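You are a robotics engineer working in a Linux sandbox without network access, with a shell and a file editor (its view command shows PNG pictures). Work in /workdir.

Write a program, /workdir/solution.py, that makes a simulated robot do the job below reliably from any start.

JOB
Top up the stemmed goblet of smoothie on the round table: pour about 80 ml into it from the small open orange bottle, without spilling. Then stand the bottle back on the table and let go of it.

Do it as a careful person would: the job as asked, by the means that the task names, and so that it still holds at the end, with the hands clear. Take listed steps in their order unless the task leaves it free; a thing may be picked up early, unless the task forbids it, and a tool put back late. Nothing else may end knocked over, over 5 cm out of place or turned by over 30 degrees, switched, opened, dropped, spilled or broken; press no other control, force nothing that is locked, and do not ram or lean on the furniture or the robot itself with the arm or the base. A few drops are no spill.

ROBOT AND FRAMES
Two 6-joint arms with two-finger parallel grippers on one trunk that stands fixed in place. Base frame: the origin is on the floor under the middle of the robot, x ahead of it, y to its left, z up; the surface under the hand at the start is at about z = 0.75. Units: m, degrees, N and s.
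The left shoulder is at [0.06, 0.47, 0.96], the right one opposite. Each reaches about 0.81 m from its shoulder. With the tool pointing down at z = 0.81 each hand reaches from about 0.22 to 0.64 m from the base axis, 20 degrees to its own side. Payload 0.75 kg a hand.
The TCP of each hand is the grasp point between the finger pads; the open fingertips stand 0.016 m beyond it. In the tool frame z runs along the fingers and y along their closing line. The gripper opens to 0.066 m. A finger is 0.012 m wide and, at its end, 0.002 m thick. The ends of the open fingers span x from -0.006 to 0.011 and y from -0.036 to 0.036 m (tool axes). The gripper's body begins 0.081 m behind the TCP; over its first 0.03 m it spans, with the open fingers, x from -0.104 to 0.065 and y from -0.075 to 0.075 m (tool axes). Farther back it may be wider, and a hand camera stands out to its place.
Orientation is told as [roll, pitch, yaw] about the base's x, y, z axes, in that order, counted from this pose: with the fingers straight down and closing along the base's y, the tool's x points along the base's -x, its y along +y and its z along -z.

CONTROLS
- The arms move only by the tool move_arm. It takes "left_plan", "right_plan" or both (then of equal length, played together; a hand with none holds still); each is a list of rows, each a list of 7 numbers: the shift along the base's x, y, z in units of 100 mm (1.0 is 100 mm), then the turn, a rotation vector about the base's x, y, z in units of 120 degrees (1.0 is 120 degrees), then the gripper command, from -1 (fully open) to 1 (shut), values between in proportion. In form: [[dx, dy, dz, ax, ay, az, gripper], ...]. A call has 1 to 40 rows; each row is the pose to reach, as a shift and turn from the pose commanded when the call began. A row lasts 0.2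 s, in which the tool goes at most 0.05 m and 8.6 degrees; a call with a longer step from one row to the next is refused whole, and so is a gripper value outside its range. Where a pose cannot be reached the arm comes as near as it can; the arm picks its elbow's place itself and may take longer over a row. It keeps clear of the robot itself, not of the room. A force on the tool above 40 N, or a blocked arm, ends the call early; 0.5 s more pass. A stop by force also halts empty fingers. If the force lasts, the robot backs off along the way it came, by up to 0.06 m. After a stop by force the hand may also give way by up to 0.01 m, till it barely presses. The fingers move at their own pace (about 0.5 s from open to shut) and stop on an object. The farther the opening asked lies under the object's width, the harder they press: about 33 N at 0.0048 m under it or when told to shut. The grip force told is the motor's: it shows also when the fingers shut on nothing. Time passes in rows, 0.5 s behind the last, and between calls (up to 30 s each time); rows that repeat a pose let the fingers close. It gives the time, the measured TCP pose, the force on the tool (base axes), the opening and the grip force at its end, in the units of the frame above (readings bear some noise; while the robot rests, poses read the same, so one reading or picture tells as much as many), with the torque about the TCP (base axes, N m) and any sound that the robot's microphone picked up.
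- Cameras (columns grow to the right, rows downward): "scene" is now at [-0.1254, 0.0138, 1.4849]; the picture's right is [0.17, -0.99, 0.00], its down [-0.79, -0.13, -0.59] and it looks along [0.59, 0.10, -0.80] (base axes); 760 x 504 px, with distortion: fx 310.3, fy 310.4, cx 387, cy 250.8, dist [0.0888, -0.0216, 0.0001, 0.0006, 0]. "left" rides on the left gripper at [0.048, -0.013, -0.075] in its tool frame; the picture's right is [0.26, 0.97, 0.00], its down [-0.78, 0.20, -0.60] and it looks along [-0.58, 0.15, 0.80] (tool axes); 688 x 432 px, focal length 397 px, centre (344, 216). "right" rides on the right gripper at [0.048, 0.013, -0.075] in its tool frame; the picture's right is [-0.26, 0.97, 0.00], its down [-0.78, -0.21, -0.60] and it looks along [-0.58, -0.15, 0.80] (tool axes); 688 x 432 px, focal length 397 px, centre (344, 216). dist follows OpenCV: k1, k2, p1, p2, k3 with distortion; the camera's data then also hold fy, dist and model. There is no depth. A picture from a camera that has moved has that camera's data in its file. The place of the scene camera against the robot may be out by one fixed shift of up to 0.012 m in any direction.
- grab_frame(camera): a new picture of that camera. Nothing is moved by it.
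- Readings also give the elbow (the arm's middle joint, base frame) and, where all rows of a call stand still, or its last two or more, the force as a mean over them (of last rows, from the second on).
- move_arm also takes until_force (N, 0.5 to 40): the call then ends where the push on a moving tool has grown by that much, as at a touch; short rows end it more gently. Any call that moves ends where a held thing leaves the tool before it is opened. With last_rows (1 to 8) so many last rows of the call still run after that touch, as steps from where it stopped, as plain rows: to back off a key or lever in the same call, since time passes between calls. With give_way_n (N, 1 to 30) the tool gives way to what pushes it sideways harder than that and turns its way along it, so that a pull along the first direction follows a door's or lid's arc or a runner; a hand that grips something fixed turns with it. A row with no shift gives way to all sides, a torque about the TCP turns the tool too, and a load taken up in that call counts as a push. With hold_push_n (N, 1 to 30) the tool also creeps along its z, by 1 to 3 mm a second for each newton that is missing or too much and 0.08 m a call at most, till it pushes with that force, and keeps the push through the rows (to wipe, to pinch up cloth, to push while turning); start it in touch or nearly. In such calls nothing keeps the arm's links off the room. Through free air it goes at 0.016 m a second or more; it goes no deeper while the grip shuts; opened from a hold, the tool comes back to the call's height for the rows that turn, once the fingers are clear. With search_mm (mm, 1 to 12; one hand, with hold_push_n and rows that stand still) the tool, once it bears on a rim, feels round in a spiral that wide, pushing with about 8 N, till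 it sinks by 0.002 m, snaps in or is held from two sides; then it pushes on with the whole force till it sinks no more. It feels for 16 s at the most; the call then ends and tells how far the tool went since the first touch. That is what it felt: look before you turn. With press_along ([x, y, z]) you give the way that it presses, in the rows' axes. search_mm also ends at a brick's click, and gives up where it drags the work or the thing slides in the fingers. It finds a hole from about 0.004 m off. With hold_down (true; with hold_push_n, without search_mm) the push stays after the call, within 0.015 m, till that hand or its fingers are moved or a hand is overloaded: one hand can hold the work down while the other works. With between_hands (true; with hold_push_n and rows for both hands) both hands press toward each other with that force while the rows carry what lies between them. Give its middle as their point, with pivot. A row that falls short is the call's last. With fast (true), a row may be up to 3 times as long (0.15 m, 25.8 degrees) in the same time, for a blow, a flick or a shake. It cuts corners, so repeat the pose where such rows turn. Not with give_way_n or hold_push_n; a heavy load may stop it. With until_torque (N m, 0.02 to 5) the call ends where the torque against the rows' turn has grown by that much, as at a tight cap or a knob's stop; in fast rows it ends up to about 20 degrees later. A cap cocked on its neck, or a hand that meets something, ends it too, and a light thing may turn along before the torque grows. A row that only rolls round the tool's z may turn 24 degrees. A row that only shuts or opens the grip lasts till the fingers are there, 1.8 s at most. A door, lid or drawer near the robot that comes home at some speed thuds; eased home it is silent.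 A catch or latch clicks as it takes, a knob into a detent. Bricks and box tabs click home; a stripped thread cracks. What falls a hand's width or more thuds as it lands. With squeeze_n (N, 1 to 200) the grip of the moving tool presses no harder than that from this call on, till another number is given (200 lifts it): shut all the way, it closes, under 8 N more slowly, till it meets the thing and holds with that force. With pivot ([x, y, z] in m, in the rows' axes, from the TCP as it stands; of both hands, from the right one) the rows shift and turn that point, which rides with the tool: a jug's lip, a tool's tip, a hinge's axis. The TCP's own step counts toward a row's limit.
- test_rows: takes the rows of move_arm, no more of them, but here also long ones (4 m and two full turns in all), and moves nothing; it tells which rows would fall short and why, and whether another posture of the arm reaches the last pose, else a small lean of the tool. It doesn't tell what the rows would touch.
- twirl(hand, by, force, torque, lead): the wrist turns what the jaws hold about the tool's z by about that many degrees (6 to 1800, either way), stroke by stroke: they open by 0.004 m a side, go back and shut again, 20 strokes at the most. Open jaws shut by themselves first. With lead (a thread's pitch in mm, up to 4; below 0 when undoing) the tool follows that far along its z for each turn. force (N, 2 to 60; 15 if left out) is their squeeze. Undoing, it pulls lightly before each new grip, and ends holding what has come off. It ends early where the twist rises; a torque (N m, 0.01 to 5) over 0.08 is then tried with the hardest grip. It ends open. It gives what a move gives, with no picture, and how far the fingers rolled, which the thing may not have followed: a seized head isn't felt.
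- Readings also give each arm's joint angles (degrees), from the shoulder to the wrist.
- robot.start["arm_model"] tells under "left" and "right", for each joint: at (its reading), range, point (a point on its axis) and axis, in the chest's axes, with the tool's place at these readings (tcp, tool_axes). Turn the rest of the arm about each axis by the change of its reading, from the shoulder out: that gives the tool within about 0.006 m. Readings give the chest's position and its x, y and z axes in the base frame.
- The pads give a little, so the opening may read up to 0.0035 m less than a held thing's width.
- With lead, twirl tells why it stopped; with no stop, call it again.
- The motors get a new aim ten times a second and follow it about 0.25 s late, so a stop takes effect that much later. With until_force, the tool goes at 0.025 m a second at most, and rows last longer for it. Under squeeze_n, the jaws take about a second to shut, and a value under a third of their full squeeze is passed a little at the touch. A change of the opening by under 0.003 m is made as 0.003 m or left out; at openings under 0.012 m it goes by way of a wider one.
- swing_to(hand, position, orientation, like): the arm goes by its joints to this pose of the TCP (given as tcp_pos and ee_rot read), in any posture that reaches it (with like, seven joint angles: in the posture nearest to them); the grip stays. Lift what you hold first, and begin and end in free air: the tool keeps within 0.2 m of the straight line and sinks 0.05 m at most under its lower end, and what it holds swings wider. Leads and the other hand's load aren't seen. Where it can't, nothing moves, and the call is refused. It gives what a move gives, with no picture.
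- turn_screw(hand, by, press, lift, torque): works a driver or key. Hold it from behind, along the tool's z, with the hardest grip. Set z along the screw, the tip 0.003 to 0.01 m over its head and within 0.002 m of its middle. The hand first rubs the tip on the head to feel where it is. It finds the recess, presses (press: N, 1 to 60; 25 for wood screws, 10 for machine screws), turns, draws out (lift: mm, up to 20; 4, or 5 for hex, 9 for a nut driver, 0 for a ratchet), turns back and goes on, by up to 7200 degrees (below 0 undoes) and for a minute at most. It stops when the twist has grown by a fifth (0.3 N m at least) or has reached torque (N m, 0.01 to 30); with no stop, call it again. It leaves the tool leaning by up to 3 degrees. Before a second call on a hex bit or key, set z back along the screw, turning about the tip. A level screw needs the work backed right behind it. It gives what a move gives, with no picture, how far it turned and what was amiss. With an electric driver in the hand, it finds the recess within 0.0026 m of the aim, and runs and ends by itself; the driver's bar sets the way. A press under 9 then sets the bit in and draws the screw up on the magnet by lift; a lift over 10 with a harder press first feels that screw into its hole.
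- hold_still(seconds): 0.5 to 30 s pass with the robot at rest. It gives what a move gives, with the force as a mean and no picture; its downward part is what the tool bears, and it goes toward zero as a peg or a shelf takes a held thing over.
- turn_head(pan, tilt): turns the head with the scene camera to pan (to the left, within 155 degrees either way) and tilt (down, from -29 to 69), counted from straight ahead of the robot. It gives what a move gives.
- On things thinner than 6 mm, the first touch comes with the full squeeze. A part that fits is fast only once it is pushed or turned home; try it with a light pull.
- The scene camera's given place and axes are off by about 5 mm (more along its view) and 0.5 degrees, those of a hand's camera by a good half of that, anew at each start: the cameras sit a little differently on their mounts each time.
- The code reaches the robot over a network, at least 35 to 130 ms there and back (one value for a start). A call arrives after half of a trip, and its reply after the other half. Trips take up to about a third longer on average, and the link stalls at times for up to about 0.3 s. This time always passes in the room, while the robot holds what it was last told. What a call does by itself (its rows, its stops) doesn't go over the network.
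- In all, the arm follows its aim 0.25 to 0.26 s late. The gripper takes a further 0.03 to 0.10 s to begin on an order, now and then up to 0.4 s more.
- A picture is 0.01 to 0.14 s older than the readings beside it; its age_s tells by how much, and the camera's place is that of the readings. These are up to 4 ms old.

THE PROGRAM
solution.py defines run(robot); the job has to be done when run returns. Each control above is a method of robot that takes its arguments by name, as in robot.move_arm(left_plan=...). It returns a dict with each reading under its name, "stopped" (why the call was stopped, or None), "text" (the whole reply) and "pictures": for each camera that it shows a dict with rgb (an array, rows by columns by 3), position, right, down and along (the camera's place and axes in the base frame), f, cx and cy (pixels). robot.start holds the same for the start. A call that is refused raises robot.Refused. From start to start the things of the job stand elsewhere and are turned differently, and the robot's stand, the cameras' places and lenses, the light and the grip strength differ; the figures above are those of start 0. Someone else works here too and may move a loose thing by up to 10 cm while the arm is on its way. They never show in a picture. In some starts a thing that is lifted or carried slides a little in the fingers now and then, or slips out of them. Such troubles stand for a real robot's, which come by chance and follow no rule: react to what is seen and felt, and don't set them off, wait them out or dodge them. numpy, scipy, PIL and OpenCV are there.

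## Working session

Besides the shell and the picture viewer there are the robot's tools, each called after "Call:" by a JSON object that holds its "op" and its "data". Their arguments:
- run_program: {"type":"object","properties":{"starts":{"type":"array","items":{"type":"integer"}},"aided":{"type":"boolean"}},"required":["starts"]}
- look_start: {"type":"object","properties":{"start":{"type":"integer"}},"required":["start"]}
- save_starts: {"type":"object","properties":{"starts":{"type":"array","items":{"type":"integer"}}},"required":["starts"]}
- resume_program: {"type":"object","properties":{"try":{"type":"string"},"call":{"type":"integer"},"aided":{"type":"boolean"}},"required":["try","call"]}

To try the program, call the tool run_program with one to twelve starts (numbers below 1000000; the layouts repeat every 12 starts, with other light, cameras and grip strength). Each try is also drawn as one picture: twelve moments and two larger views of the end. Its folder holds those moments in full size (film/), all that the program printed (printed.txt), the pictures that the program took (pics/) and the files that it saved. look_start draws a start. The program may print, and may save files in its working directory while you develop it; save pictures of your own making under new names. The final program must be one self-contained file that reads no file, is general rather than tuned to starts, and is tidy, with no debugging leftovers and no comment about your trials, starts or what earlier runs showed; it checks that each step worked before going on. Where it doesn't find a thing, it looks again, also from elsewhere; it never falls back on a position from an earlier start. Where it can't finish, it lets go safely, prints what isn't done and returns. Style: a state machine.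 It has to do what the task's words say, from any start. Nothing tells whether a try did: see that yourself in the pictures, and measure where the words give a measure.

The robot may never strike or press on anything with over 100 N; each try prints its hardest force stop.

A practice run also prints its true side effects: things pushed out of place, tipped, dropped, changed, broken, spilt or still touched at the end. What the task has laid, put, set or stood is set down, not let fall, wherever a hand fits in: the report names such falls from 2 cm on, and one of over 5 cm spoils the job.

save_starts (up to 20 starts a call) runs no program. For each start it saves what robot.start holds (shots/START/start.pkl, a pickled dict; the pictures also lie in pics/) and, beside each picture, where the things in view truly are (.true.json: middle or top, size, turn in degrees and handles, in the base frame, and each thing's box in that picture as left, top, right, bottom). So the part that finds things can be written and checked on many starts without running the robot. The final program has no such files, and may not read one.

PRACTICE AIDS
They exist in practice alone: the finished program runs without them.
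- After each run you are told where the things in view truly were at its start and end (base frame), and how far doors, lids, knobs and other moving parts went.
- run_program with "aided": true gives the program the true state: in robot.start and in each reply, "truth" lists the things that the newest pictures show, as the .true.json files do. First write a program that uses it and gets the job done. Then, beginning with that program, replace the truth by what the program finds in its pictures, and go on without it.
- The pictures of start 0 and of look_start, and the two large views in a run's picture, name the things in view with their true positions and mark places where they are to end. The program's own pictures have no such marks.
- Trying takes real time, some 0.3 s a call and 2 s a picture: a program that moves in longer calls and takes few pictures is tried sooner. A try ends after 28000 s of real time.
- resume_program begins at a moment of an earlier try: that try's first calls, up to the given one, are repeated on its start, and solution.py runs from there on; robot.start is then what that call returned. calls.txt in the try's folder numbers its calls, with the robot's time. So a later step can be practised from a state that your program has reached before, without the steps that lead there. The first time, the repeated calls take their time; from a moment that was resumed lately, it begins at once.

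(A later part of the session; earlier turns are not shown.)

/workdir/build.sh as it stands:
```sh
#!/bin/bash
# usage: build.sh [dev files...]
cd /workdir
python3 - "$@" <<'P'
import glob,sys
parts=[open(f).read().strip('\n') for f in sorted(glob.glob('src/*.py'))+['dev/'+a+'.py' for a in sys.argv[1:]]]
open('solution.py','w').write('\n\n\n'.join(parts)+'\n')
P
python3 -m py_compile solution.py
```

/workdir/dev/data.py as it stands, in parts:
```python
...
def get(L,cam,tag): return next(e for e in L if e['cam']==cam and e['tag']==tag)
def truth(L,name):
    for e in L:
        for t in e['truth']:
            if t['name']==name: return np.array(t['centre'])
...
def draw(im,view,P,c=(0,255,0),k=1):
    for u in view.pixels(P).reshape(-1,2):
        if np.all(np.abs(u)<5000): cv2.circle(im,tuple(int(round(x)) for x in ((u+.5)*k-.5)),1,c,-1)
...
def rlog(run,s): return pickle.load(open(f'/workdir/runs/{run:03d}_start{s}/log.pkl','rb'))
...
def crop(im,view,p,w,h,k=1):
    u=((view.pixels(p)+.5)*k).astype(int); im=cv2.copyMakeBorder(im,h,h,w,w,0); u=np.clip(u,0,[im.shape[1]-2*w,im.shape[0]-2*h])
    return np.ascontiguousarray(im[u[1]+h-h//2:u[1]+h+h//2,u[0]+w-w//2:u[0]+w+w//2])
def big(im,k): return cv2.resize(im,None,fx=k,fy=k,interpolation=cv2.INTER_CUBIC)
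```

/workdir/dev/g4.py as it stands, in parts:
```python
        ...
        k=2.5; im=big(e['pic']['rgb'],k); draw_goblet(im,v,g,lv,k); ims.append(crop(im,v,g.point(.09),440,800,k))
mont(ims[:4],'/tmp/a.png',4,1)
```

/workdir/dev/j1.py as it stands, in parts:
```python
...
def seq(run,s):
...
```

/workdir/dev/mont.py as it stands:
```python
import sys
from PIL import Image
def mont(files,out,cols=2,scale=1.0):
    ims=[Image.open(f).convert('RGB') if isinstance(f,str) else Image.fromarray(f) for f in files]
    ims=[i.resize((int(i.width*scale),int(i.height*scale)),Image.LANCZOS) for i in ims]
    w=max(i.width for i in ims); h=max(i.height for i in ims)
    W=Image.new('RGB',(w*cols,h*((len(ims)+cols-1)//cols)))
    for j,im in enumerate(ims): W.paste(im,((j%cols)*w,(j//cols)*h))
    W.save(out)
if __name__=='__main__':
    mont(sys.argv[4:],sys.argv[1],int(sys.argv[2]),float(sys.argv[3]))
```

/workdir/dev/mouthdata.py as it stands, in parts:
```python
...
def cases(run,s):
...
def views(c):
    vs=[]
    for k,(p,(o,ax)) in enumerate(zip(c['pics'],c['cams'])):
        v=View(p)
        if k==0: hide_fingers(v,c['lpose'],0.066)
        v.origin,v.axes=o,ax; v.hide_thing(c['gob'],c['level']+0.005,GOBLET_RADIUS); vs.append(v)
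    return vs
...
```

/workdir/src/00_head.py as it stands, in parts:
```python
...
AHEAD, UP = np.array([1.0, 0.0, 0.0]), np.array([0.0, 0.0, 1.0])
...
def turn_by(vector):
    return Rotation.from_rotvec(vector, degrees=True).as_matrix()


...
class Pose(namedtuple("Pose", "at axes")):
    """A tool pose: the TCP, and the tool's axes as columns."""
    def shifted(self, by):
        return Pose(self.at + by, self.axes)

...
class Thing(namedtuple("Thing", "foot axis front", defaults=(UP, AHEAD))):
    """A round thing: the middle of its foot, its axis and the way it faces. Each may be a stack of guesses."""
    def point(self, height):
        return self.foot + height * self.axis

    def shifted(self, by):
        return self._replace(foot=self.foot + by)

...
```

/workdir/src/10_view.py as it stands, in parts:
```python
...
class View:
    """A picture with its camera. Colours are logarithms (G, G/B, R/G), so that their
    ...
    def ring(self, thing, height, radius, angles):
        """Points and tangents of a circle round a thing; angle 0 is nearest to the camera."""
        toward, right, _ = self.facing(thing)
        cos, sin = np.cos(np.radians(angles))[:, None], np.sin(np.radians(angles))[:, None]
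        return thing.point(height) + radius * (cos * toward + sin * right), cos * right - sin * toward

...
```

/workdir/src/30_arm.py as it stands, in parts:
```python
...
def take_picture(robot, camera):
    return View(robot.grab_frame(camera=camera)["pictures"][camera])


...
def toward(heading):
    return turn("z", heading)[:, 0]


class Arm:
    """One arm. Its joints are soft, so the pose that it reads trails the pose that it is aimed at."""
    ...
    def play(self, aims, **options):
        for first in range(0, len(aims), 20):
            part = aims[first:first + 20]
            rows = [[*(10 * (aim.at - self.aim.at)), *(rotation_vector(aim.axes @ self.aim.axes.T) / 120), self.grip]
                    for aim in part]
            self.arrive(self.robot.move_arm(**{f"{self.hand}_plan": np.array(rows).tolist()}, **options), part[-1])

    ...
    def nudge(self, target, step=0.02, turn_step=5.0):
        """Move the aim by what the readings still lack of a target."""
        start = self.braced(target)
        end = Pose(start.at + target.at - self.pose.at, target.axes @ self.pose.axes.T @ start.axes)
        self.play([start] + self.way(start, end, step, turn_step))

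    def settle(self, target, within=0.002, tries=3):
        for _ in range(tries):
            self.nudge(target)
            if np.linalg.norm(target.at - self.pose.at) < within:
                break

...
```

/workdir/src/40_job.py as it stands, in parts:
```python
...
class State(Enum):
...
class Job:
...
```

Call:
{"op": "run_program", "data": {"starts": [8,20,12,13,14,15,16,17,18,19,21,22], "aided": true}}

```text
start 8: the program ran to its end; ended at 242 s after 223 calls; force stops 0; side effects: none; picture: runs/024_start8/film.png
truly, at the start (base frame, m): smoothie bottle middle [0.217, 0.135, 0.824], turned -8.0 degrees; goblet middle [0.591, 0.029, 0.837], turned -74.0 degrees; lid middle [0.28, 0.28, 0.757], turned -90.0 degrees
truly, at the end (base frame, m): smoothie bottle middle [0.265, 0.143, 0.824], turned -5.0 degrees; goblet middle [0.591, 0.029, 0.837], turned -74.0 degrees; placemat middle [0.651, 0.52, 0.752], its own corners [[0.415, 0.689, 0.753], [0.409, 0.373, 0.755], [0.872, 0.361, 0.756], [0.878, 0.677, 0.751]], 100% lying open; lid middle [0.28, 0.28, 0.757], turned -90.0 degrees
Poured about 80 ml.

start 20: the program ran to its end; ended at 239 s after 214 calls; force stops 0; side effects: bottle mango broken; picture: runs/024_start20/film.png
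truly, at the start (base frame, m): smoothie bottle middle [0.217, 0.135, 0.824], turned -8.0 degrees; goblet middle [0.591, 0.029, 0.837], turned -74.0 degrees; lid middle [0.28, 0.28, 0.757], turned -90.0 degrees
truly, at the end (base frame, m): smoothie bottle middle [0.28, 0.14, 0.824], turned -12.0 degrees; goblet middle [0.591, 0.029, 0.837], turned -74.0 degrees; placemat middle [0.651, 0.52, 0.752], its own corners [[0.415, 0.689, 0.753], [0.409, 0.373, 0.755], [0.872, 0.361, 0.756], [0.878, 0.677, 0.751]], 100% lying open; lid middle [0.28, 0.28, 0.757], turned -90.0 degrees
!! set_down move_arm None [('heard', 'crack')]
Poured about 81 ml.

start 12: the program ran to its end; ended at 170 s after 155 calls; force stops 0; side effects: none; picture: runs/024_start12/film.png
truly, at the start (base frame, m): smoothie bottle middle [0.277, 0.074, 0.824], turned 114.0 degrees; goblet middle [0.457, -0.046, 0.838], turned 37.0 degrees; lid middle [0.28, 0.28, 0.757], turned -90.0 degrees
truly, at the end (base frame, m): smoothie bottle middle [0.278, 0.077, 0.824], turned 114.0 degrees; goblet middle [0.457, -0.046, 0.838], turned 37.0 degrees; placemat middle [0.651, 0.52, 0.752], its own corners [[0.415, 0.689, 0.753], [0.409, 0.373, 0.755], [0.872, 0.361, 0.756], [0.878, 0.677, 0.751]], 100% lying open; lid middle [0.28, 0.28, 0.757], turned -90.0 degrees
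Poured about 82 ml.

start 13: the program ran to its end; ended at 173 s after 154 calls; force stops 0; side effects: none; picture: runs/024_start13/film.png
truly, at the start (base frame, m): smoothie bottle middle [0.346, 0.039, 0.824], turned 55.0 degrees; goblet middle [0.655, -0.119, 0.837], turned 84.0 degrees; lid middle [0.38, 0.23, 0.757], turned -90.0 degrees
truly, at the end (base frame, m): smoothie bottle middle [0.35, 0.042, 0.824], turned 56.0 degrees; goblet middle [0.655, -0.119, 0.837], turned 84.0 degrees; lid middle [0.38, 0.23, 0.757], turned -90.0 degrees; placemat middle [0.751, 0.471, 0.752], its own corners [[0.515, 0.639, 0.753], [0.509, 0.323, 0.755], [0.972, 0.312, 0.756], [0.978, 0.627, 0.751]], 100% lying open
Poured about 78 ml.

start 14: the program ran to its end; ended at 185 s after 170 calls; force stops 0; side effects: none; picture: runs/024_start14/film.png
truly, at the start (base frame, m): smoothie bottle middle [0.312, -0.076, 0.824], turned -94.0 degrees; goblet middle [0.526, -0.167, 0.837], turned 176.0 degrees
truly, at the end (base frame, m): smoothie bottle middle [0.32, -0.071, 0.824], turned -95.0 degrees; goblet middle [0.526, -0.167, 0.837], turned 176.0 degrees; placemat middle [0.651, 0.42, 0.752], its own corners [[0.415, 0.589, 0.753], [0.409, 0.273, 0.755], [0.872, 0.261, 0.756], [0.878, 0.577, 0.751]], 100% lying open
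SURVEY: the bottle and the goblet aren't both seen standing
Poured about 82 ml.
Not done: the bottle wasn't seen standing free on the table.

start 15: the program ran to its end; ended at 258 s after 225 calls; force stops 0; side effects: none; picture: runs/024_start15/film.png
truly, at the start (base frame, m): smoothie bottle middle [0.351, -0.075, 0.824], turned 43.0 degrees; goblet middle [0.654, -0.142, 0.837], turned 84.0 degrees; lid middle [0.28, 0.18, 0.757], turned -90.0 degrees
truly, at the end (base frame, m): smoothie bottle middle [0.349, -0.07, 0.824], turned 44.0 degrees; goblet middle [0.654, -0.142, 0.837], turned 84.0 degrees; placemat middle [0.651, 0.421, 0.752], its own corners [[0.415, 0.589, 0.753], [0.409, 0.273, 0.755], [0.872, 0.262, 0.756], [0.878, 0.577, 0.751]], 100% lying open; lid middle [0.28, 0.18, 0.757], turned -90.0 degrees
LINE_UP: the bottle's mouth isn't seen
LINE_UP: the bottle's mouth isn't seen
Poured about 81 ml.

start 16: the program ran to its end; ended at 182 s after 167 calls; force stops 0; side effects: none; picture: runs/024_start16/film.png
truly, at the start (base frame, m): smoothie bottle middle [0.345, 0.03, 0.824], turned -98.0 degrees; goblet middle [0.687, -0.172, 0.837], turned -106.0 degrees; lid middle [0.33, 0.18, 0.757], turned -90.0 degrees
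truly, at the end (base frame, m): smoothie bottle middle [0.35, 0.035, 0.824], turned -99.0 degrees; goblet middle [0.687, -0.172, 0.837], turned -106.0 degrees; placemat middle [0.701, 0.42, 0.752], its own corners [[0.465, 0.589, 0.753], [0.459, 0.273, 0.755], [0.922, 0.261, 0.756], [0.928, 0.577, 0.751]], 100% lying open; lid middle [0.33, 0.18, 0.757], turned -90.0 degrees
Poured about 84 ml.

start 17: the program ran to its end; ended at 185 s after 168 calls; force stops 0; side effects: none; picture: runs/024_start17/film.png
truly, at the start (base frame, m): smoothie bottle middle [0.261, -0.064, 0.824], turned -139.0 degrees; goblet middle [0.516, -0.091, 0.837], turned 155.0 degrees; lid middle [0.28, 0.18, 0.757], turned -90.0 degrees
truly, at the end (base frame, m): smoothie bottle middle [0.261, -0.063, 0.824], turned -139.0 degrees; goblet middle [0.516, -0.091, 0.837], turned 155.0 degrees; placemat middle [0.651, 0.421, 0.752], its own corners [[0.415, 0.589, 0.753], [0.409, 0.273, 0.755], [0.872, 0.262, 0.756], [0.878, 0.577, 0.751]], 100% lying open
SURVEY: the bottle and the goblet aren't both seen standing
Poured about 77 ml.
Not done: the bottle wasn't seen standing free on the table.

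start 18: the program ran to its end; ended at 178 s after 166 calls; force stops 0; side effects: none; picture: runs/024_start18/film.png
truly, at the start (base frame, m): smoothie bottle middle [0.384, 0.001, 0.824], turned 26.0 degrees; goblet middle [0.667, -0.091, 0.837], turned 66.0 degrees; lid middle [0.38, 0.23, 0.757], turned -90.0 degrees
truly, at the end (base frame, m): smoothie bottle middle [0.39, 0.008, 0.824], turned 25.0 degrees; goblet middle [0.667, -0.091, 0.837], turned 66.0 degrees; lid middle [0.38, 0.23, 0.757], turned -90.0 degrees; placemat middle [0.751, 0.47, 0.752], its own corners [[0.515, 0.639, 0.753], [0.509, 0.323, 0.755], [0.972, 0.311, 0.756], [0.978, 0.627, 0.751]], 100% lying open
Poured about 81 ml.

start 19: the program ran to its end; ended at 171 s after 163 calls; force stops 0; side effects: none; picture: runs/024_start19/film.png
truly, at the start (base frame, m): smoothie bottle middle [0.326, -0.051, 0.824], turned -112.0 degrees; goblet middle [0.566, 0.024, 0.838], turned 36.0 degrees; lid middle [0.28, 0.23, 0.757], turned -90.0 degrees
truly, at the end (base frame, m): smoothie bottle middle [0.329, -0.048, 0.824], turned -117.0 degrees; goblet middle [0.566, 0.024, 0.838], turned 36.0 degrees; placemat middle [0.651, 0.47, 0.752], its own corners [[0.415, 0.639, 0.753], [0.409, 0.323, 0.755], [0.872, 0.311, 0.756], [0.878, 0.627, 0.751]], 100% lying open; lid middle [0.28, 0.23, 0.757], turned -90.0 degrees
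SURVEY: the bottle and the goblet aren't both seen standing
Poured about 80 ml.
Not done: the bottle wasn't seen standing free on the table.

start 21: the program ran to its end; ended at 164 s after 149 calls; force stops 0; side effects: none; picture: runs/024_start21/film.png
truly, at the start (base frame, m): smoothie bottle middle [0.412, -0.03, 0.824], turned 164.0 degrees; goblet middle [0.604, -0.041, 0.837], turned 12.0 degrees; lid middle [0.38, 0.18, 0.757], turned -90.0 degrees
truly, at the end (base frame, m): smoothie bottle middle [0.415, -0.033, 0.824], turned 157.0 degrees; goblet middle [0.604, -0.041, 0.837], turned 12.0 degrees; placemat middle [0.751, 0.421, 0.752], its own corners [[0.515, 0.589, 0.753], [0.509, 0.273, 0.755], [0.972, 0.262, 0.756], [0.978, 0.577, 0.751]], 100% lying open; lid middle [0.38, 0.18, 0.757], turned -90.0 degrees
Poured about 80 ml.

start 22: the program ran to its end; ended at 243 s after 160 calls; force stops 0; side effects: none; picture: runs/024_start22/film.png
truly, at the start (base frame, m): smoothie bottle middle [0.406, 0.0, 0.824], turned -131.0 degrees; goblet middle [0.569, 0.04, 0.838], turned -142.0 degrees; lid middle [0.38, 0.28, 0.757], turned -90.0 degrees
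truly, at the end (base frame, m): smoothie bottle middle [0.405, 0.0, 0.824], turned -139.0 degrees; goblet middle [0.569, 0.04, 0.838], turned -142.0 degrees; lid middle [0.38, 0.28, 0.757], turned -90.0 degrees; placemat middle [0.751, 0.52, 0.752], its own corners [[0.515, 0.689, 0.753], [0.509, 0.373, 0.755], [0.972, 0.361, 0.756], [0.978, 0.677, 0.751]], 100% lying open
LINE_UP: the bottle's mouth isn't seen
LINE_UP: the bottle's mouth isn't seen
LINE_UP: the bottle's mouth isn't seen
LINE_UP: the bottle's mouth isn't seen
LINE_UP: the bottle's mouth isn't seen
LINE_UP: the bottle's mouth isn't seen
Poured about 0 ml.
Not done: the goblet should have got 80 ml.
```

```bash
cd /workdir/dev; cat > c3.py <<'E'
from j1 import *
for tag,aim,pose,r in seq(int(sys.argv[1]),int(sys.argv[2])):
    if tag in sys.argv[3:]: print(tag,r['clock'],'p',pose.at*1000,'lag',(aim.at-pose.at)*1000,'F',r['right_force'],'T',r['right_ft_torque'],r['right_opening'],r['right_finger_force'],r.get('heard',''))
E
python3 c3.py 24 20 lift set_down let_go; grep -A3 -E "== (lift|set_down|let_go)" ../runs/024_start20/trace.txt | cut -c1-150
```

```text
lift 39.7 p [204.4 147.8 903.6] lag [ 0.6  5.5 40.1] F [-1.5, -1.7, -9.7] T [0.24, -0.15, -0.06] 0.0273 33.2 
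set_down 41.7 p [270.3 147.2 910.4] lag [ 2.9  3.9 15.3] F [-9.2, -15.2, 3.3] T [0.26, -0.21, -0.12] 0.027 32.8 
set_down 42.7 p [270.5 147.2 905.5] lag [ 2.7  3.9 15.2] F [-8.0, -12.8, 6.4] T [-0.26, 0.25, 0.14] 0.027 33.3 
set_down 43.5 p [270.9 147.8 901.8] lag [ 2.3  3.3 13.9] F [-6.0, -10.6, 4.5] T [-0.27, 0.27, 0.14] 0.027 32.9 
set_down 44.4 p [271.  148.4 898.8] lag [ 2.2  2.7 11.9] F [-2.4, -3.9, 3.3] T [-0.29, 0.26, 0.09] 0.027 33.1 
set_down 45.2 p [271.5 148.8 896. ] lag [1.7 2.3 9.7] F [0.0, -0.8, 5.0] T [-0.27, 0.28, 0.1] 0.027 33.2 
set_down 46.0 p [271.8 149.7 891.8] lag [1.4 1.4 8.9] F [1.3, 3.1, 3.4] T [-0.27, 0.24, 0.06] 0.027 33.0 
set_down 46.8 p [271.4 149.2 887.8] lag [1.8 1.9 7.9] F [1.6, 4.9, 3.9] T [-0.29, 0.26, 0.06] 0.027 32.7 
set_down 47.5 p [271.7 148.7 883. ] lag [1.5 2.4 7.7] F [1.7, 5.0, 4.1] T [-0.29, 0.24, 0.08] 0.027 33.3 
set_down 48.3 p [271.8 149.3 881.6] lag [1.4 1.8 4.1] F [1.2, 2.8, 5.5] T [-0.45, 0.25, 0.07] 0.027 32.9 crack
set_down 49.1 p [272.2 150.  881.5] lag [ 1.   1.1 -0.8] F [-1.5, -2.6, 8.4] T [-0.42, 0.23, 0.04] 0.027 33.4 
let_go 49.8 p [273.2 150.1 881.5] lag [0.  1.  5.2] F [-2.2, -7.0, 4.0] T [0.44, -0.16, -0.03] 0.027 32.9 
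let_go 51.6 p [272.2 149.4 879.7] lag [1.  1.7 7. ] F [-0.7, -2.3, 3.0] T [0.34, -0.06, -0.14] 0.066 0.1 
lift 91.2 p [272.2 150.2 825.8] lag [ 2.5  6.4 37.4] F [10.2, 16.2, -14.1] T [0.28, 0.15, 0.17] 0.045 31.6 
set_down 213.0 p [267.1 144.  850.6] lag [ 3.2  4.5 12.8] F [-10.7, -16.1, 6.3] T [-0.16, -0.09, -0.32] 0.0446 31.2 
set_down 215.3 p [269.9 148.2 832.4] lag [ 4.9  5.4 13.9] F [-9.5, -15.6, 6.8] T [-0.25, -0.2, -0.17] 0.0446 31.4 
set_down 216.0 p [269.8 147.9 827.9] lag [ 5.   5.7 13.4] F [-10.4, -15.2, 7.2] T [-0.27, -0.21, -0.18] 0.0446 31.5 
set_down 216.8 p [270.2 148.1 823.2] lag [ 4.6  5.5 13.1] F [-9.2, -15.2, 7.6] T [-0.24, -0.21, -0.16] 0.0446 31.1 
set_down 217.6 p [270.1 148.1 818. ] lag [ 4.7  5.5 13.3] F [-9.6, -15.0, 7.4] T [-0.28, -0.17, -0.16] 0.0446 30.9 
set_down 218.5 p [270.6 148.1 813.5] lag [ 4.2  5.5 12.8] F [-9.8, -16.1, 7.6] T [-0.29, -0.17, -0.19] 0.0446 31.2 
set_down 219.3 p [270.9 148.4 808.5] lag [ 3.9  5.2 12.8] F [-8.6, -15.8, 8.3] T [-0.33, -0.19, -0.19] 0.0446 31.5 
set_down 220.0 p [270.9 147.8 803.7] lag [ 3.9  5.8 12.6] F [-10.2, -16.1, 8.2] T [-0.29, -0.19, -0.14] 0.0446 30.9 
set_down 220.8 p [271.6 149.5 803. ] lag [3.2 4.1 8.3] F [-9.7, -15.3, 10.1] T [-0.36, -0.21, -0.17] 0.0446 31.4 
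set_down 221.6 p [272.7 150.9 803. ] lag [2.1 2.7 3.3] F [-8.7, -14.3, 11.8] T [-0.38, -0.19, -0.17] 0.0446 30.9 
let_go 222.3 p [272.7 150.9 803. ] lag [2.1 2.7 9.3] F [-1.1, -1.5, 2.9] T [-0.01, -0.11, -0.08] 0.0446 31.2 
let_go 224.1 p [272.  150.2 801.2] lag [ 2.8  3.4 11.1] F [-0.3, 0.1, 0.5] T [0.27, 0.17, 0.12] 0.0654 0.0 
== lift 38.2
== set_down 39.7
 held [68.1 -1.  35.5] [  0.1 -28.5] [] 0.0273 ([0.213, 0.136, 0.847], 3)
== let_go 49.1
== back_off 51.6
== withdraw 56.1
== survey 64.1
--
== lift 89.1
 held [-6.1  1.1 -1.8] [  1.  -15.6] [0.34] 0.045 ([0.282, 0.139, 0.847], 0)
== carry 91.2
 held [-6.1  1.1 -1.8] [  1.  -15.6] [0.35] 0.045 ([0.662, -0.123, 1.067], 10)
--
== set_down 210.0
 held [-5.1  1.2 -2.5] [  2.9 -16.7] [0.34] 0.0446 ([0.276, 0.134, 0.872], 4)
== let_go 221.6
 stand [269.5 147.1 806.8] [-2.1 -0.3] tool [-4.6  3.1 -4. ] [0.36] ([0.28, 0.14, 0.824], 0)
== back_off 224.1
== withdraw 229.5
```

```bash
cd /workdir && cat > dev/crush.py <<'E'
def _lift(j):
    R=j.right; home=R.pose
    for n in (12,16,20,24,28,31,200):
        R.play([R.aim]*4,squeeze_n=n); j.robot.tag=f'sq{n} lift'
        R.settle(home.shifted(0.03*UP),within=0.01); j.robot.tag=f'sq{n} lean'
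        R.nudge(Pose(home.at+0.03*UP,turn_by(4*toward(j.heading))@home.axes))
        take_picture(j.robot,'scene'); T=j.robot.truth['smoothie bottle']
        print(n,'opening',R.opening,j.robot.last['right_finger_force'],T['centre'],T['tilt'],R.pose.at*1000)
        stalls=0
        while stalls<4:
            j.robot.tag=f'sq{n} stall{stalls}'
            b=R.pose.at[2]; R.play([R.aim.shifted(-0.005*UP)]*1)
            stalls+= R.pose.at[2]<home.at[2]+0.008 and b-R.pose.at[2]<0.002
        print('   F',j.robot.last['right_force'],j.robot.last['right_ft_torque'])
        R.play([R.aim.shifted(0.018*UP)])
    return State.END
Job.lift=_lift
def _sg(a,grip,rows=8):
    a.grip=grip; a.play([a.aim]*rows,squeeze_n=12)
Arm.set_grip=_sg
E
./build.sh spy crush
```

```text
(no output)
```

Call:
{"op": "run_program", "data": {"starts": [20,8,9,6], "aided": true}}

```text
start 20: the program ran to its end; ended at 173 s after 180 calls; force stops 0; side effects: bottle mango is still touched; picture: runs/025_start20/film.png
truly, at the start (base frame, m): smoothie bottle middle [0.217, 0.135, 0.824], turned -8.0 degrees; goblet middle [0.591, 0.029, 0.837], turned -74.0 degrees; lid middle [0.28, 0.28, 0.757], turned -90.0 degrees
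truly, at the end (base frame, m): smoothie bottle middle [0.214, 0.16, 0.825], turned -10.0 degrees; goblet middle [0.591, 0.029, 0.837], turned -74.0 degrees; lid middle [0.28, 0.28, 0.757], turned -90.0 degrees; placemat middle [0.651, 0.52, 0.752], its own corners [[0.415, 0.689, 0.753], [0.409, 0.373, 0.755], [0.872, 0.361, 0.756], [0.878, 0.677, 0.751]], 100% lying open
12 opening 0.0307 9.9 [0.207, 0.139, 0.854] 2 [203.6 148.3 910.4]
   F [-2.7, -10.0, 12.4] [-0.36, 0.06, 0.06]
16 opening 0.0301 14.9 [0.205, 0.143, 0.858] 5 [202.3 148.8 912.6]
   F [0.0, -5.0, 12.7] [-0.42, 0.03, 0.07]
20 opening 0.0298 18.1 [0.206, 0.148, 0.858] 10 [202.8 149.5 912.6]
   F [-2.0, -5.3, 13.0] [-0.4, 0.1, 0.0]
24 opening 0.0295 18.2 [0.206, 0.153, 0.858] 18 [203.2 148.2 911. ]
   F [-1.9, -6.8, 14.3] [-0.43, 0.08, 0.03]
28 opening 0.0291 25.4 [0.208, 0.153, 0.861] 20 [204.5 148.  913.6]
   F [-2.6, -14.3, 14.0] [-0.46, 0.13, 0.01]
31 opening 0.0279 29.2 [0.207, 0.156, 0.862] 22 [202.7 148.9 914.5]
   F [-3.9, -14.5, 15.8] [-0.46, 0.17, 0.05]
200 opening 0.0276 27.7 [0.21, 0.157, 0.862] 24 [203.6 148.9 914.2]
   F [-1.7, -4.0, 14.2] [-0.4, 0.25, -0.03]
Poured about 0 ml.
Not done: the goblet should have got 80 ml.
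Not done: the bottle wasn't seen standing free on the table.

start 8: the program ran to its end; ended at 310 s after 263 calls; force stops 0; side effects: bottle mango is still touched; picture: runs/025_start8/film.png
truly, at the start (base frame, m): smoothie bottle middle [0.217, 0.135, 0.824], turned -8.0 degrees; goblet middle [0.591, 0.029, 0.837], turned -74.0 degrees; lid middle [0.28, 0.28, 0.757], turned -90.0 degrees
truly, at the end (base frame, m): smoothie bottle middle [0.268, 0.158, 0.825], turned -13.0 degrees; goblet middle [0.591, 0.029, 0.837], turned -74.0 degrees; lid middle [0.28, 0.28, 0.757], turned -90.0 degrees; placemat middle [0.651, 0.52, 0.752], its own corners [[0.415, 0.689, 0.753], [0.409, 0.373, 0.755], [0.872, 0.361, 0.756], [0.878, 0.677, 0.751]], 100% lying open; placemat middle [0.645, 0.014, 0.752], its own corners [[0.401, 0.172, 0.752], [0.41, -0.144, 0.752], [0.873, -0.135, 0.753], [0.864, 0.181, 0.752]], 100% lying open
!! sq12 lift move_arm stopped in row 4 (right hand): the held thing left the tool; the commanded pose is now the measured one []
LIFT: the right arm didn't get there: stopped in row 4 (right hand): the held thing left the tool; the commanded pose is now the measured one
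!! sq12 lean move_arm stopped in row 2 (right hand): the held thing left the tool; the commanded pose is now the measured one []
LIFT: the right arm didn't get there: stopped in row 2 (right hand): the held thing left the tool; the commanded pose is now the measured one
12 opening 0.0302 9.9 [0.205, 0.141, 0.855] 3 [203.8 154.4 914.9]
!! sq12 stall0 move_arm None [('right hand out of reach, approached as far as the arm can', "row 1 (row 1: the arm can't take that pose from this posture; short by 0.006 m and 0.0 degrees)")]
LIFT: the right arm didn't get there: right hand out of reach, approached as far as the arm can
12 opening 0.0512 9.9 [0.264, 0.151, 0.853] 4 [253.8 158.1 830.3]
   F [-8.5, -15.4, 15.4] [-0.28, -0.06, -0.1]
16 opening 0.0502 13.9 [0.266, 0.15, 0.854] 3 [255.8 157.6 829.8]
   F [-8.2, -17.5, 15.1] [-0.22, -0.04, -0.13]
20 opening 0.0489 18.2 [0.264, 0.151, 0.858] 4 [254.6 159.6 832.5]
   F [-7.6, -17.1, 15.7] [-0.35, -0.17, -0.12]
24 opening 0.0489 18.8 [0.265, 0.151, 0.86] 4 [254.4 159.6 834.1]
   F [-7.4, -17.0, 16.5] [-0.36, -0.17, -0.12]
28 opening 0.0481 24.7 [0.264, 0.149, 0.858] 5 [253.7 157.6 831.9]
   F [-8.6, -17.4, 15.5] [-0.43, -0.07, -0.14]
31 opening 0.0468 28.7 [0.264, 0.15, 0.859] 4 [253.7 159.6 832.9]
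   F [-7.4, -16.8, 16.4] [-0.46, -0.17, -0.15]
200 opening 0.0468 28.6 [0.264, 0.151, 0.858] 5 [254.  159.2 832.2]
   F [-7.1, -15.6, 15.1] [-0.44, -0.19, -0.16]
Poured about 0 ml.
Not done: the goblet should have got 80 ml.
Not done: the bottle wasn't seen standing free on the table.

start 9: the program ran to its end; ended at 498 s after 479 calls; force stops 3, the hardest at 40 N; side effects: bottle mango is still touched; picture: runs/025_start9/film.png
truly, at the start (base frame, m): smoothie bottle middle [0.412, -0.03, 0.824], turned 164.0 degrees; goblet middle [0.604, -0.041, 0.837], turned 12.0 degrees; lid middle [0.38, 0.18, 0.757], turned -90.0 degrees
truly, at the end (base frame, m): smoothie bottle middle [0.407, -0.035, 0.825], turned 161.0 degrees; goblet middle [0.604, -0.041, 0.837], turned 12.0 degrees; lid middle [0.38, 0.18, 0.757], turned -90.0 degrees; placemat middle [0.745, -0.085, 0.752], its own corners [[0.503, 0.071, 0.752], [0.51, -0.242, 0.752], [0.973, -0.235, 0.753], [0.964, 0.081, 0.752]], 100% lying open; placemat middle [0.751, 0.42, 0.752], its own corners [[0.515, 0.589, 0.753], [0.509, 0.273, 0.755], [0.972, 0.261, 0.756], [0.978, 0.577, 0.751]], 100% lying open
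e tool passed its limit at 40 N (the readings are from after the stop); the commanded pose is now the measured one
12 opening 0.0522 9.9 [0.408, -0.03, 0.854] 4 [428.2 -48.  850.8]
   F [-10.9, -13.2, 25.2] [-1.94, 1.42, 0.17]
16 opening 0.0492 14.0 [0.408, -0.034, 0.871] 2 [430.6 -49.2 852.8]
   F [-13.9, -15.2, 26.6] [-2.52, 1.99, 0.27]
20 opening 0.0484 18.4 [0.406, -0.033, 0.868] 4 [427.2 -48.7 849.1]
   F [-13.3, -16.5, 28.5] [-2.7, 2.15, 0.28]
24 opening 0.0484 18.6 [0.406, -0.031, 0.872] 4 [428.5 -46.8 853.2]
   F [-13.4, -14.9, 28.0] [-2.58, 2.16, 0.14]
28 opening 0.0478 24.4 [0.407, -0.034, 0.869] 5 [428.3 -49.3 850.5]
   F [-15.0, -17.4, 31.5] [-2.84, 2.33, 0.2]
31 opening 0.0474 31.8 [0.408, -0.032, 0.874] 4 [429.6 -48.3 854.4]
!! sq31 stall3 move_arm stopped in row 1 (right hand): the force on the tool passed its limit at 40 N (the readings are from after the stop); the commanded pose is now the measured one []
LIFT: the right arm didn't get there: stopped in row 1 (right hand): the force on the tool passed its limit at 40 N (the readings are from after the stop); the commanded pose is now the measured one
12 opening 0.0502 9.2 [0.406, -0.032, 0.854] 4 [428.  -49.2 852.4]
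!! sq12 stall3 move_arm stopped in row 1 (right hand): the force on the tool passed its limit at 40 N (the readings are from after the stop); the commanded pose is now the measured one []
LIFT: the right arm didn't get there: stopped in row 1 (right hand): the force on the tool passed its limit at 40 N (the readings are from after the stop); the commanded pose is now the measured one
12 opening 0.0522 9.7 [0.408, -0.032, 0.853] 3 [427.1 -52.  847.5]
   F [-5.8, -5.1, 15.1] [-0.31, 0.21, 0.08]
16 opening 0.0516 14.2 [0.409, -0.033, 0.857] 3 [429.6 -52.  850.6]
   F [-6.7, -4.7, 17.1] [-0.43, 0.21, -0.08]
20 opening 0.0488 17.9 [0.406, -0.035, 0.864] 4 [427.4 -52.  850.7]
   F [-5.6, -6.7, 17.6] [-0.42, 0.26, 0.06]
24 opening 0.0486 18.0 [0.405, -0.037, 0.861] 3 [426.7 -52.1 847. ]
   F [-5.6, -5.3, 18.2] [-0.4, 0.26, 0.03]
28 opening 0.0476 24.5 [0.406, -0.038, 0.867] 3 [430.2 -51.5 850.9]
   F [-13.9, -17.2, 30.2] [-2.69, 2.2, 0.26]
31 opening 0.0472 31.2 [0.406, -0.037, 0.867] 4 [429.  -50.8 850.9]
   F [-11.2, -15.7, 28.4] [-2.41, 1.86, 0.43]
200 opening 0.047 31.0 [0.405, -0.038, 0.868] 4 [427.8 -50.9 850.7]
   F [-9.4, -8.6, 20.2] [-0.55, 0.31, 0.04]
Poured about 0 ml.
Not done: the goblet should have got 80 ml.
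Not done: the bottle wasn't seen standing free on the table.

start 6: the program ran to its end; ended at 161 s after 170 calls; force stops 0; side effects: bottle mango is still touched; picture: runs/025_start6/film.png
truly, at the start (base frame, m): smoothie bottle middle [0.384, 0.001, 0.824], turned 26.0 degrees; goblet middle [0.667, -0.091, 0.837], turned 66.0 degrees; lid middle [0.38, 0.23, 0.757], turned -90.0 degrees
truly, at the end (base frame, m): smoothie bottle middle [0.386, 0.007, 0.825], turned 34.0 degrees; goblet middle [0.667, -0.091, 0.837], turned 66.0 degrees; lid middle [0.38, 0.23, 0.757], turned -90.0 degrees; placemat middle [0.745, -0.036, 0.752], its own corners [[0.501, 0.122, 0.752], [0.51, -0.194, 0.752], [0.973, -0.185, 0.753], [0.964, 0.131, 0.752]], 100% lying open; placemat middle [0.751, 0.47, 0.752], its own corners [[0.515, 0.639, 0.753], [0.509, 0.323, 0.755], [0.972, 0.311, 0.756], [0.978, 0.627, 0.751]], 100% lying open
12 opening 0.0507 9.7 [0.382, 0.0, 0.852] 4 [379.8   6.3 832.8]
   F [-7.2, -8.0, 17.7] [-0.27, 0.09, -0.08]
16 opening 0.0499 13.8 [0.381, 0.003, 0.859] 3 [379.7   9.9 837.3]
   F [-7.5, -10.0, 19.7] [-0.52, 0.23, -0.04]
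20 opening 0.0491 18.0 [0.381, 0.0, 0.858] 4 [379.6   7.8 835.9]
   F [-6.2, -10.1, 18.7] [-0.53, 0.28, -0.06]
24 opening 0.0489 17.2 [0.38, -0.001, 0.859] 4 [379.    7.1 836.2]
   F [-7.4, -10.0, 19.8] [-0.52, 0.32, -0.09]
28 opening 0.0478 23.9 [0.381, -0.001, 0.86] 4 [380.7   9.1 836. ]
   F [-8.0, -11.2, 20.2] [-0.64, 0.28, -0.04]
31 opening 0.0473 31.1 [0.38, 0.0, 0.86] 5 [379.6   8.9 835.5]
   F [-8.9, -12.5, 21.1] [-0.7, 0.31, -0.1]
200 opening 0.0473 31.5 [0.379, -0.001, 0.86] 5 [379.3   7.3 835.1]
   F [-8.8, -13.4, 20.8] [-0.74, 0.33, -0.05]
Poured about 0 ml.
Not done: the goblet should have got 80 ml.
Not done: the bottle wasn't seen standing free on the table.
```

```bash
cd /workdir/dev && cat > h3.py <<'E'
from data import *
import glob,re
for run in map(int,sys.argv[1:]):
  for d in sorted(glob.glob(f'/workdir/runs/{run:03d}_start*'),key=lambda d:int(d.split('start')[1])):
    s=int(d.split('start')[1])
    try: L=rlog(run,s)
    except Exception: continue
    o=[]
    for e in L:
        if 'track_held' in e['notes']:
            b=Thing(*e['notes']['track_held'][0]); o.append([*(b.point(.058)[[0,2]]*1000),np.degrees(b.axis[2]),e['r']['right_opening']*1000,e['r']['right_finger_force'],e['notes']['track_held'][1]*100])
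    o=np.array(o)
    if len(o): print(run,s,'first',o[0],'last',o[-1],'min q %.0f'%o[:,-1].min())
E
python3 h3.py 15 24; for s in 15 22; do grep " lip" ../runs/024_start$s/trace.txt | head -8 | cut -c1-160; done; for s in 14 17 19 12 13; do tail -3 ../runs/024_start$s/trace.txt | grep " q"; done
```

```text
15 3 first [ -2.1  -0.7 -13.6  49.6  22.7  37.4] last [ 12.1  -7.4 -24.1  46.4  20.8  35.2] min q 35
15 5 first [ -1.4  -6.  -13.6  47.6  29.   30.1] last [13.9 -6.1 -9.8 47.2 27.  32.1] min q 29
15 9 first [ -3.   -0.5 -13.7  49.6  33.   39.9] last [ -2.7  -3.2 -14.   48.   31.3  39.3] min q 38
24 8 first [ -2.    0.3 -16.7  45.8  30.9  35.4] last [  7.3  -3.8 -14.3  44.7  27.2  35.4] min q 34
24 12 first [ -2.8  -2.2 -14.8  49.6  24.3  31.9] last [ 12.1 -10.2 -23.7  46.8  22.9  36.5] min q 30
24 13 first [ -6.9  -1.9 -14.1  46.8  30.2  35.6] last [ -6.   -2.1 -14.6  46.8  29.4  35.4] min q 34
24 14 first [ -0.8  -0.2 -13.9  49.7  22.3  37.7] last [  1.   -1.2 -13.2  49.7  21.1  37. ] min q 34
24 15 first [ -0.5  -2.3 -12.6  49.3  20.6  39.2] last [  5.5  -7.6 -18.3  47.5  16.9  39.5] min q 35
24 16 first [ -2.   -1.3 -14.2  48.9  25.5  35.8] last [ -2.3  -1.4 -13.9  48.9  25.1  35.9] min q 32
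24 17 first [ -2.2  -1.4 -13.5  49.   26.8  36.2] last [ -3.3  -0.8 -12.9  48.9  26.6  35.1] min q 35
24 18 first [ -2.9  -1.7 -12.7  48.8  33.1  39.9] last [ -3.   -1.3 -12.6  48.4  31.6  40.9] min q 36
24 19 first [ -3.   -2.1 -14.   49.   29.4  35.5] last [ -1.1  -4.9 -13.8  48.   26.4  33.4] min q 33
24 20 first [ -6.1  -2.1 -16.2  45.   31.6  33.5] last [ -6.5  -2.  -16.9  44.6  31.2  33.6] min q 34
24 21 first [ -3.2  -0.4 -13.5  50.8  22.8  38.9] last [  4.1  -3.  -20.7  49.3  23.   43.7] min q 37
24 22 first [  0.9  -2.4 -12.5  48.6  26.6  36.1] last [  6.   -4.9 -10.9  47.6  23.4  36.6] min q 34
 lip t 60.3 tilt 45.0 45.2 ml 0.0 seen [-101.8   14.6   64. ] true [-127.8   20.5   64.4] mis [5.3 5.2 0.8] [[0.38, 0.08]]
 lip t 65.2 tilt 45.0 45.8 ml 0.0 seen [-59.4   5.4  67. ] true [-84.8  12.1  67.4] mis [5.6 4.8 0.8] [[0.1, 0.44]]
 lip t 98.8 tilt 45.0 45.3 ml 0.0 seen [-101.4   13.7   66.9] true [-125.7   18.8   66.4] mis [4.6 7.1 0.4] [[0.43, 0.06]]
 lip t 103.8 tilt 45.0 45.9 ml 0.0 seen [-60.3   4.8  69.7] true [-83.2  11.5  68.3] mis [5.1 6.7 0.4] [[0.15, 0.37]]
 lip t 137.1 tilt 45.0 45.8 ml 0.0 seen [-96.2  33.2  63.7] true [-122.1   41.4   64.4] mis [8.8 3.5 0.8] [[0.41, 0.1]]
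 lip t 141.6 tilt 45.0 46.0 ml 0.0 seen [-83.1   9.3  86.2] true [-84.7  16.1  85.3] mis [-14.4   4.9   1.8] [[0.35, 0.18]]
 lip t 146.7 tilt 45.0 45.8 ml 0.0 seen [-23.9   4.4  86.6] true [-25.1   5.7  86.4] mis [-14.3  11.2   1.7] [[0.37, 0.27]]
 lip t 149.6 tilt 49.0 49.5 ml 0.0 seen [-19.3   1.4  85.2] true [-22.    2.9  85. ] mis [-13.4  11.1   1.7] [[0.39, 0.24]]
 lip t 57.8 tilt 45.0 44.9 ml 0.0 seen [-108.3   -5.3   61.7] true [-134.1   -6.7   53.3] mis [0. 0. 0.] [[0.06, 0.43]]
 lip t 85.7 tilt 45.0 44.8 ml 0.0 seen [-109.7   -5.8   61.3] true [-134.9   -7.5   53.3] mis [0. 0. 0.] [[0.09, 0.44]]
 lip t 113.6 tilt 45.0 45.1 ml 0.0 seen [-109.    -6.3   58.3] true [-134.8   -8.6   51.3] mis [0. 0. 0.] [[0.04, 0.43]]
 lip t 142.2 tilt 45.0 44.7 ml 0.0 seen [-108.3   -5.    61. ] true [-132.7   -6.3   53.3] mis [0. 0. 0.] [[0.09, 0.46]]
 lip t 170.6 tilt 45.0 44.8 ml 0.0 seen [-109.    -4.8   61.6] true [-134.5   -5.7   54.3] mis [0. 0. 0.] [[0.08, 0.4]]
 lip t 198.4 tilt 45.0 44.7 ml 0.0 seen [-110.    -5.7   60. ] true [-136.7   -4.8   50.3] mis [0. 0. 0.] [[0.04, 0.38]]
 q [0.52, 0.27, 0.56, 0.26, 0.54, 0.29] 107.5
 q [0.56, 0.37, 0.61, 0.36, 0.58, 0.34] 106.4
 q [0.54, 0.25, 0.55, 0.28, 0.54, 0.26] 106.7
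 q [0.57, 0.84, 0.63] [276.  74. 750.] [452. -48. 752.] [274. 273. 750.]
 q [0.54, 0.5, 0.46] [340.  29. 750.] [ 635. -131.  752.] [363. 210. 750.]
```

```bash
cd /workdir/dev && cat > v12.py <<'E'
from mouthdata import *
ims=[]
for run,s,i in eval(sys.argv[1]):
    c=cases(run,s)[i]; b=c['old']
    for v,p,k in zip(views(c),c['pics'],(1.6,5)):
        im=big(p['rgb'],k); draw(im,v,v.ring(b,.1322,.018,np.arange(0,360,15))[0],(255,0,255),k)
        if c['true']: draw(im,v,v.ring(c['true'],.1322,.018,np.arange(0,360,30))[0],(0,255,0),k)
        im=crop(im,v,(c['true'] or b).point(.115),280,280,k); cv2.putText(im,f'{s}/{i}',(3,15),0,.5,(255,255,255)); ims.append(im)
for run,s in eval(sys.argv[2]):
    L=rlog(run,s); e=[e for e in L if e['cam']=='scene'][-1]; v=View(e['pic']); ims.append(crop(big(e['pic']['rgb'],5),v,np.array(e['truth'][0]['centre']) if 0 else next(np.array(t['centre']) for t in e['truth'] if 'bottle' in t['name']),280,280,5))
mont(ims,'/tmp/a.png',6,1)
E
python3 v12.py "[(24,22,0),(24,22,2),(24,15,0),(24,15,1),(24,15,3),(24,15,5)]" "[(24,s) for s in (14,17,19,13,12,20)]"
```

```text
(no output)
```

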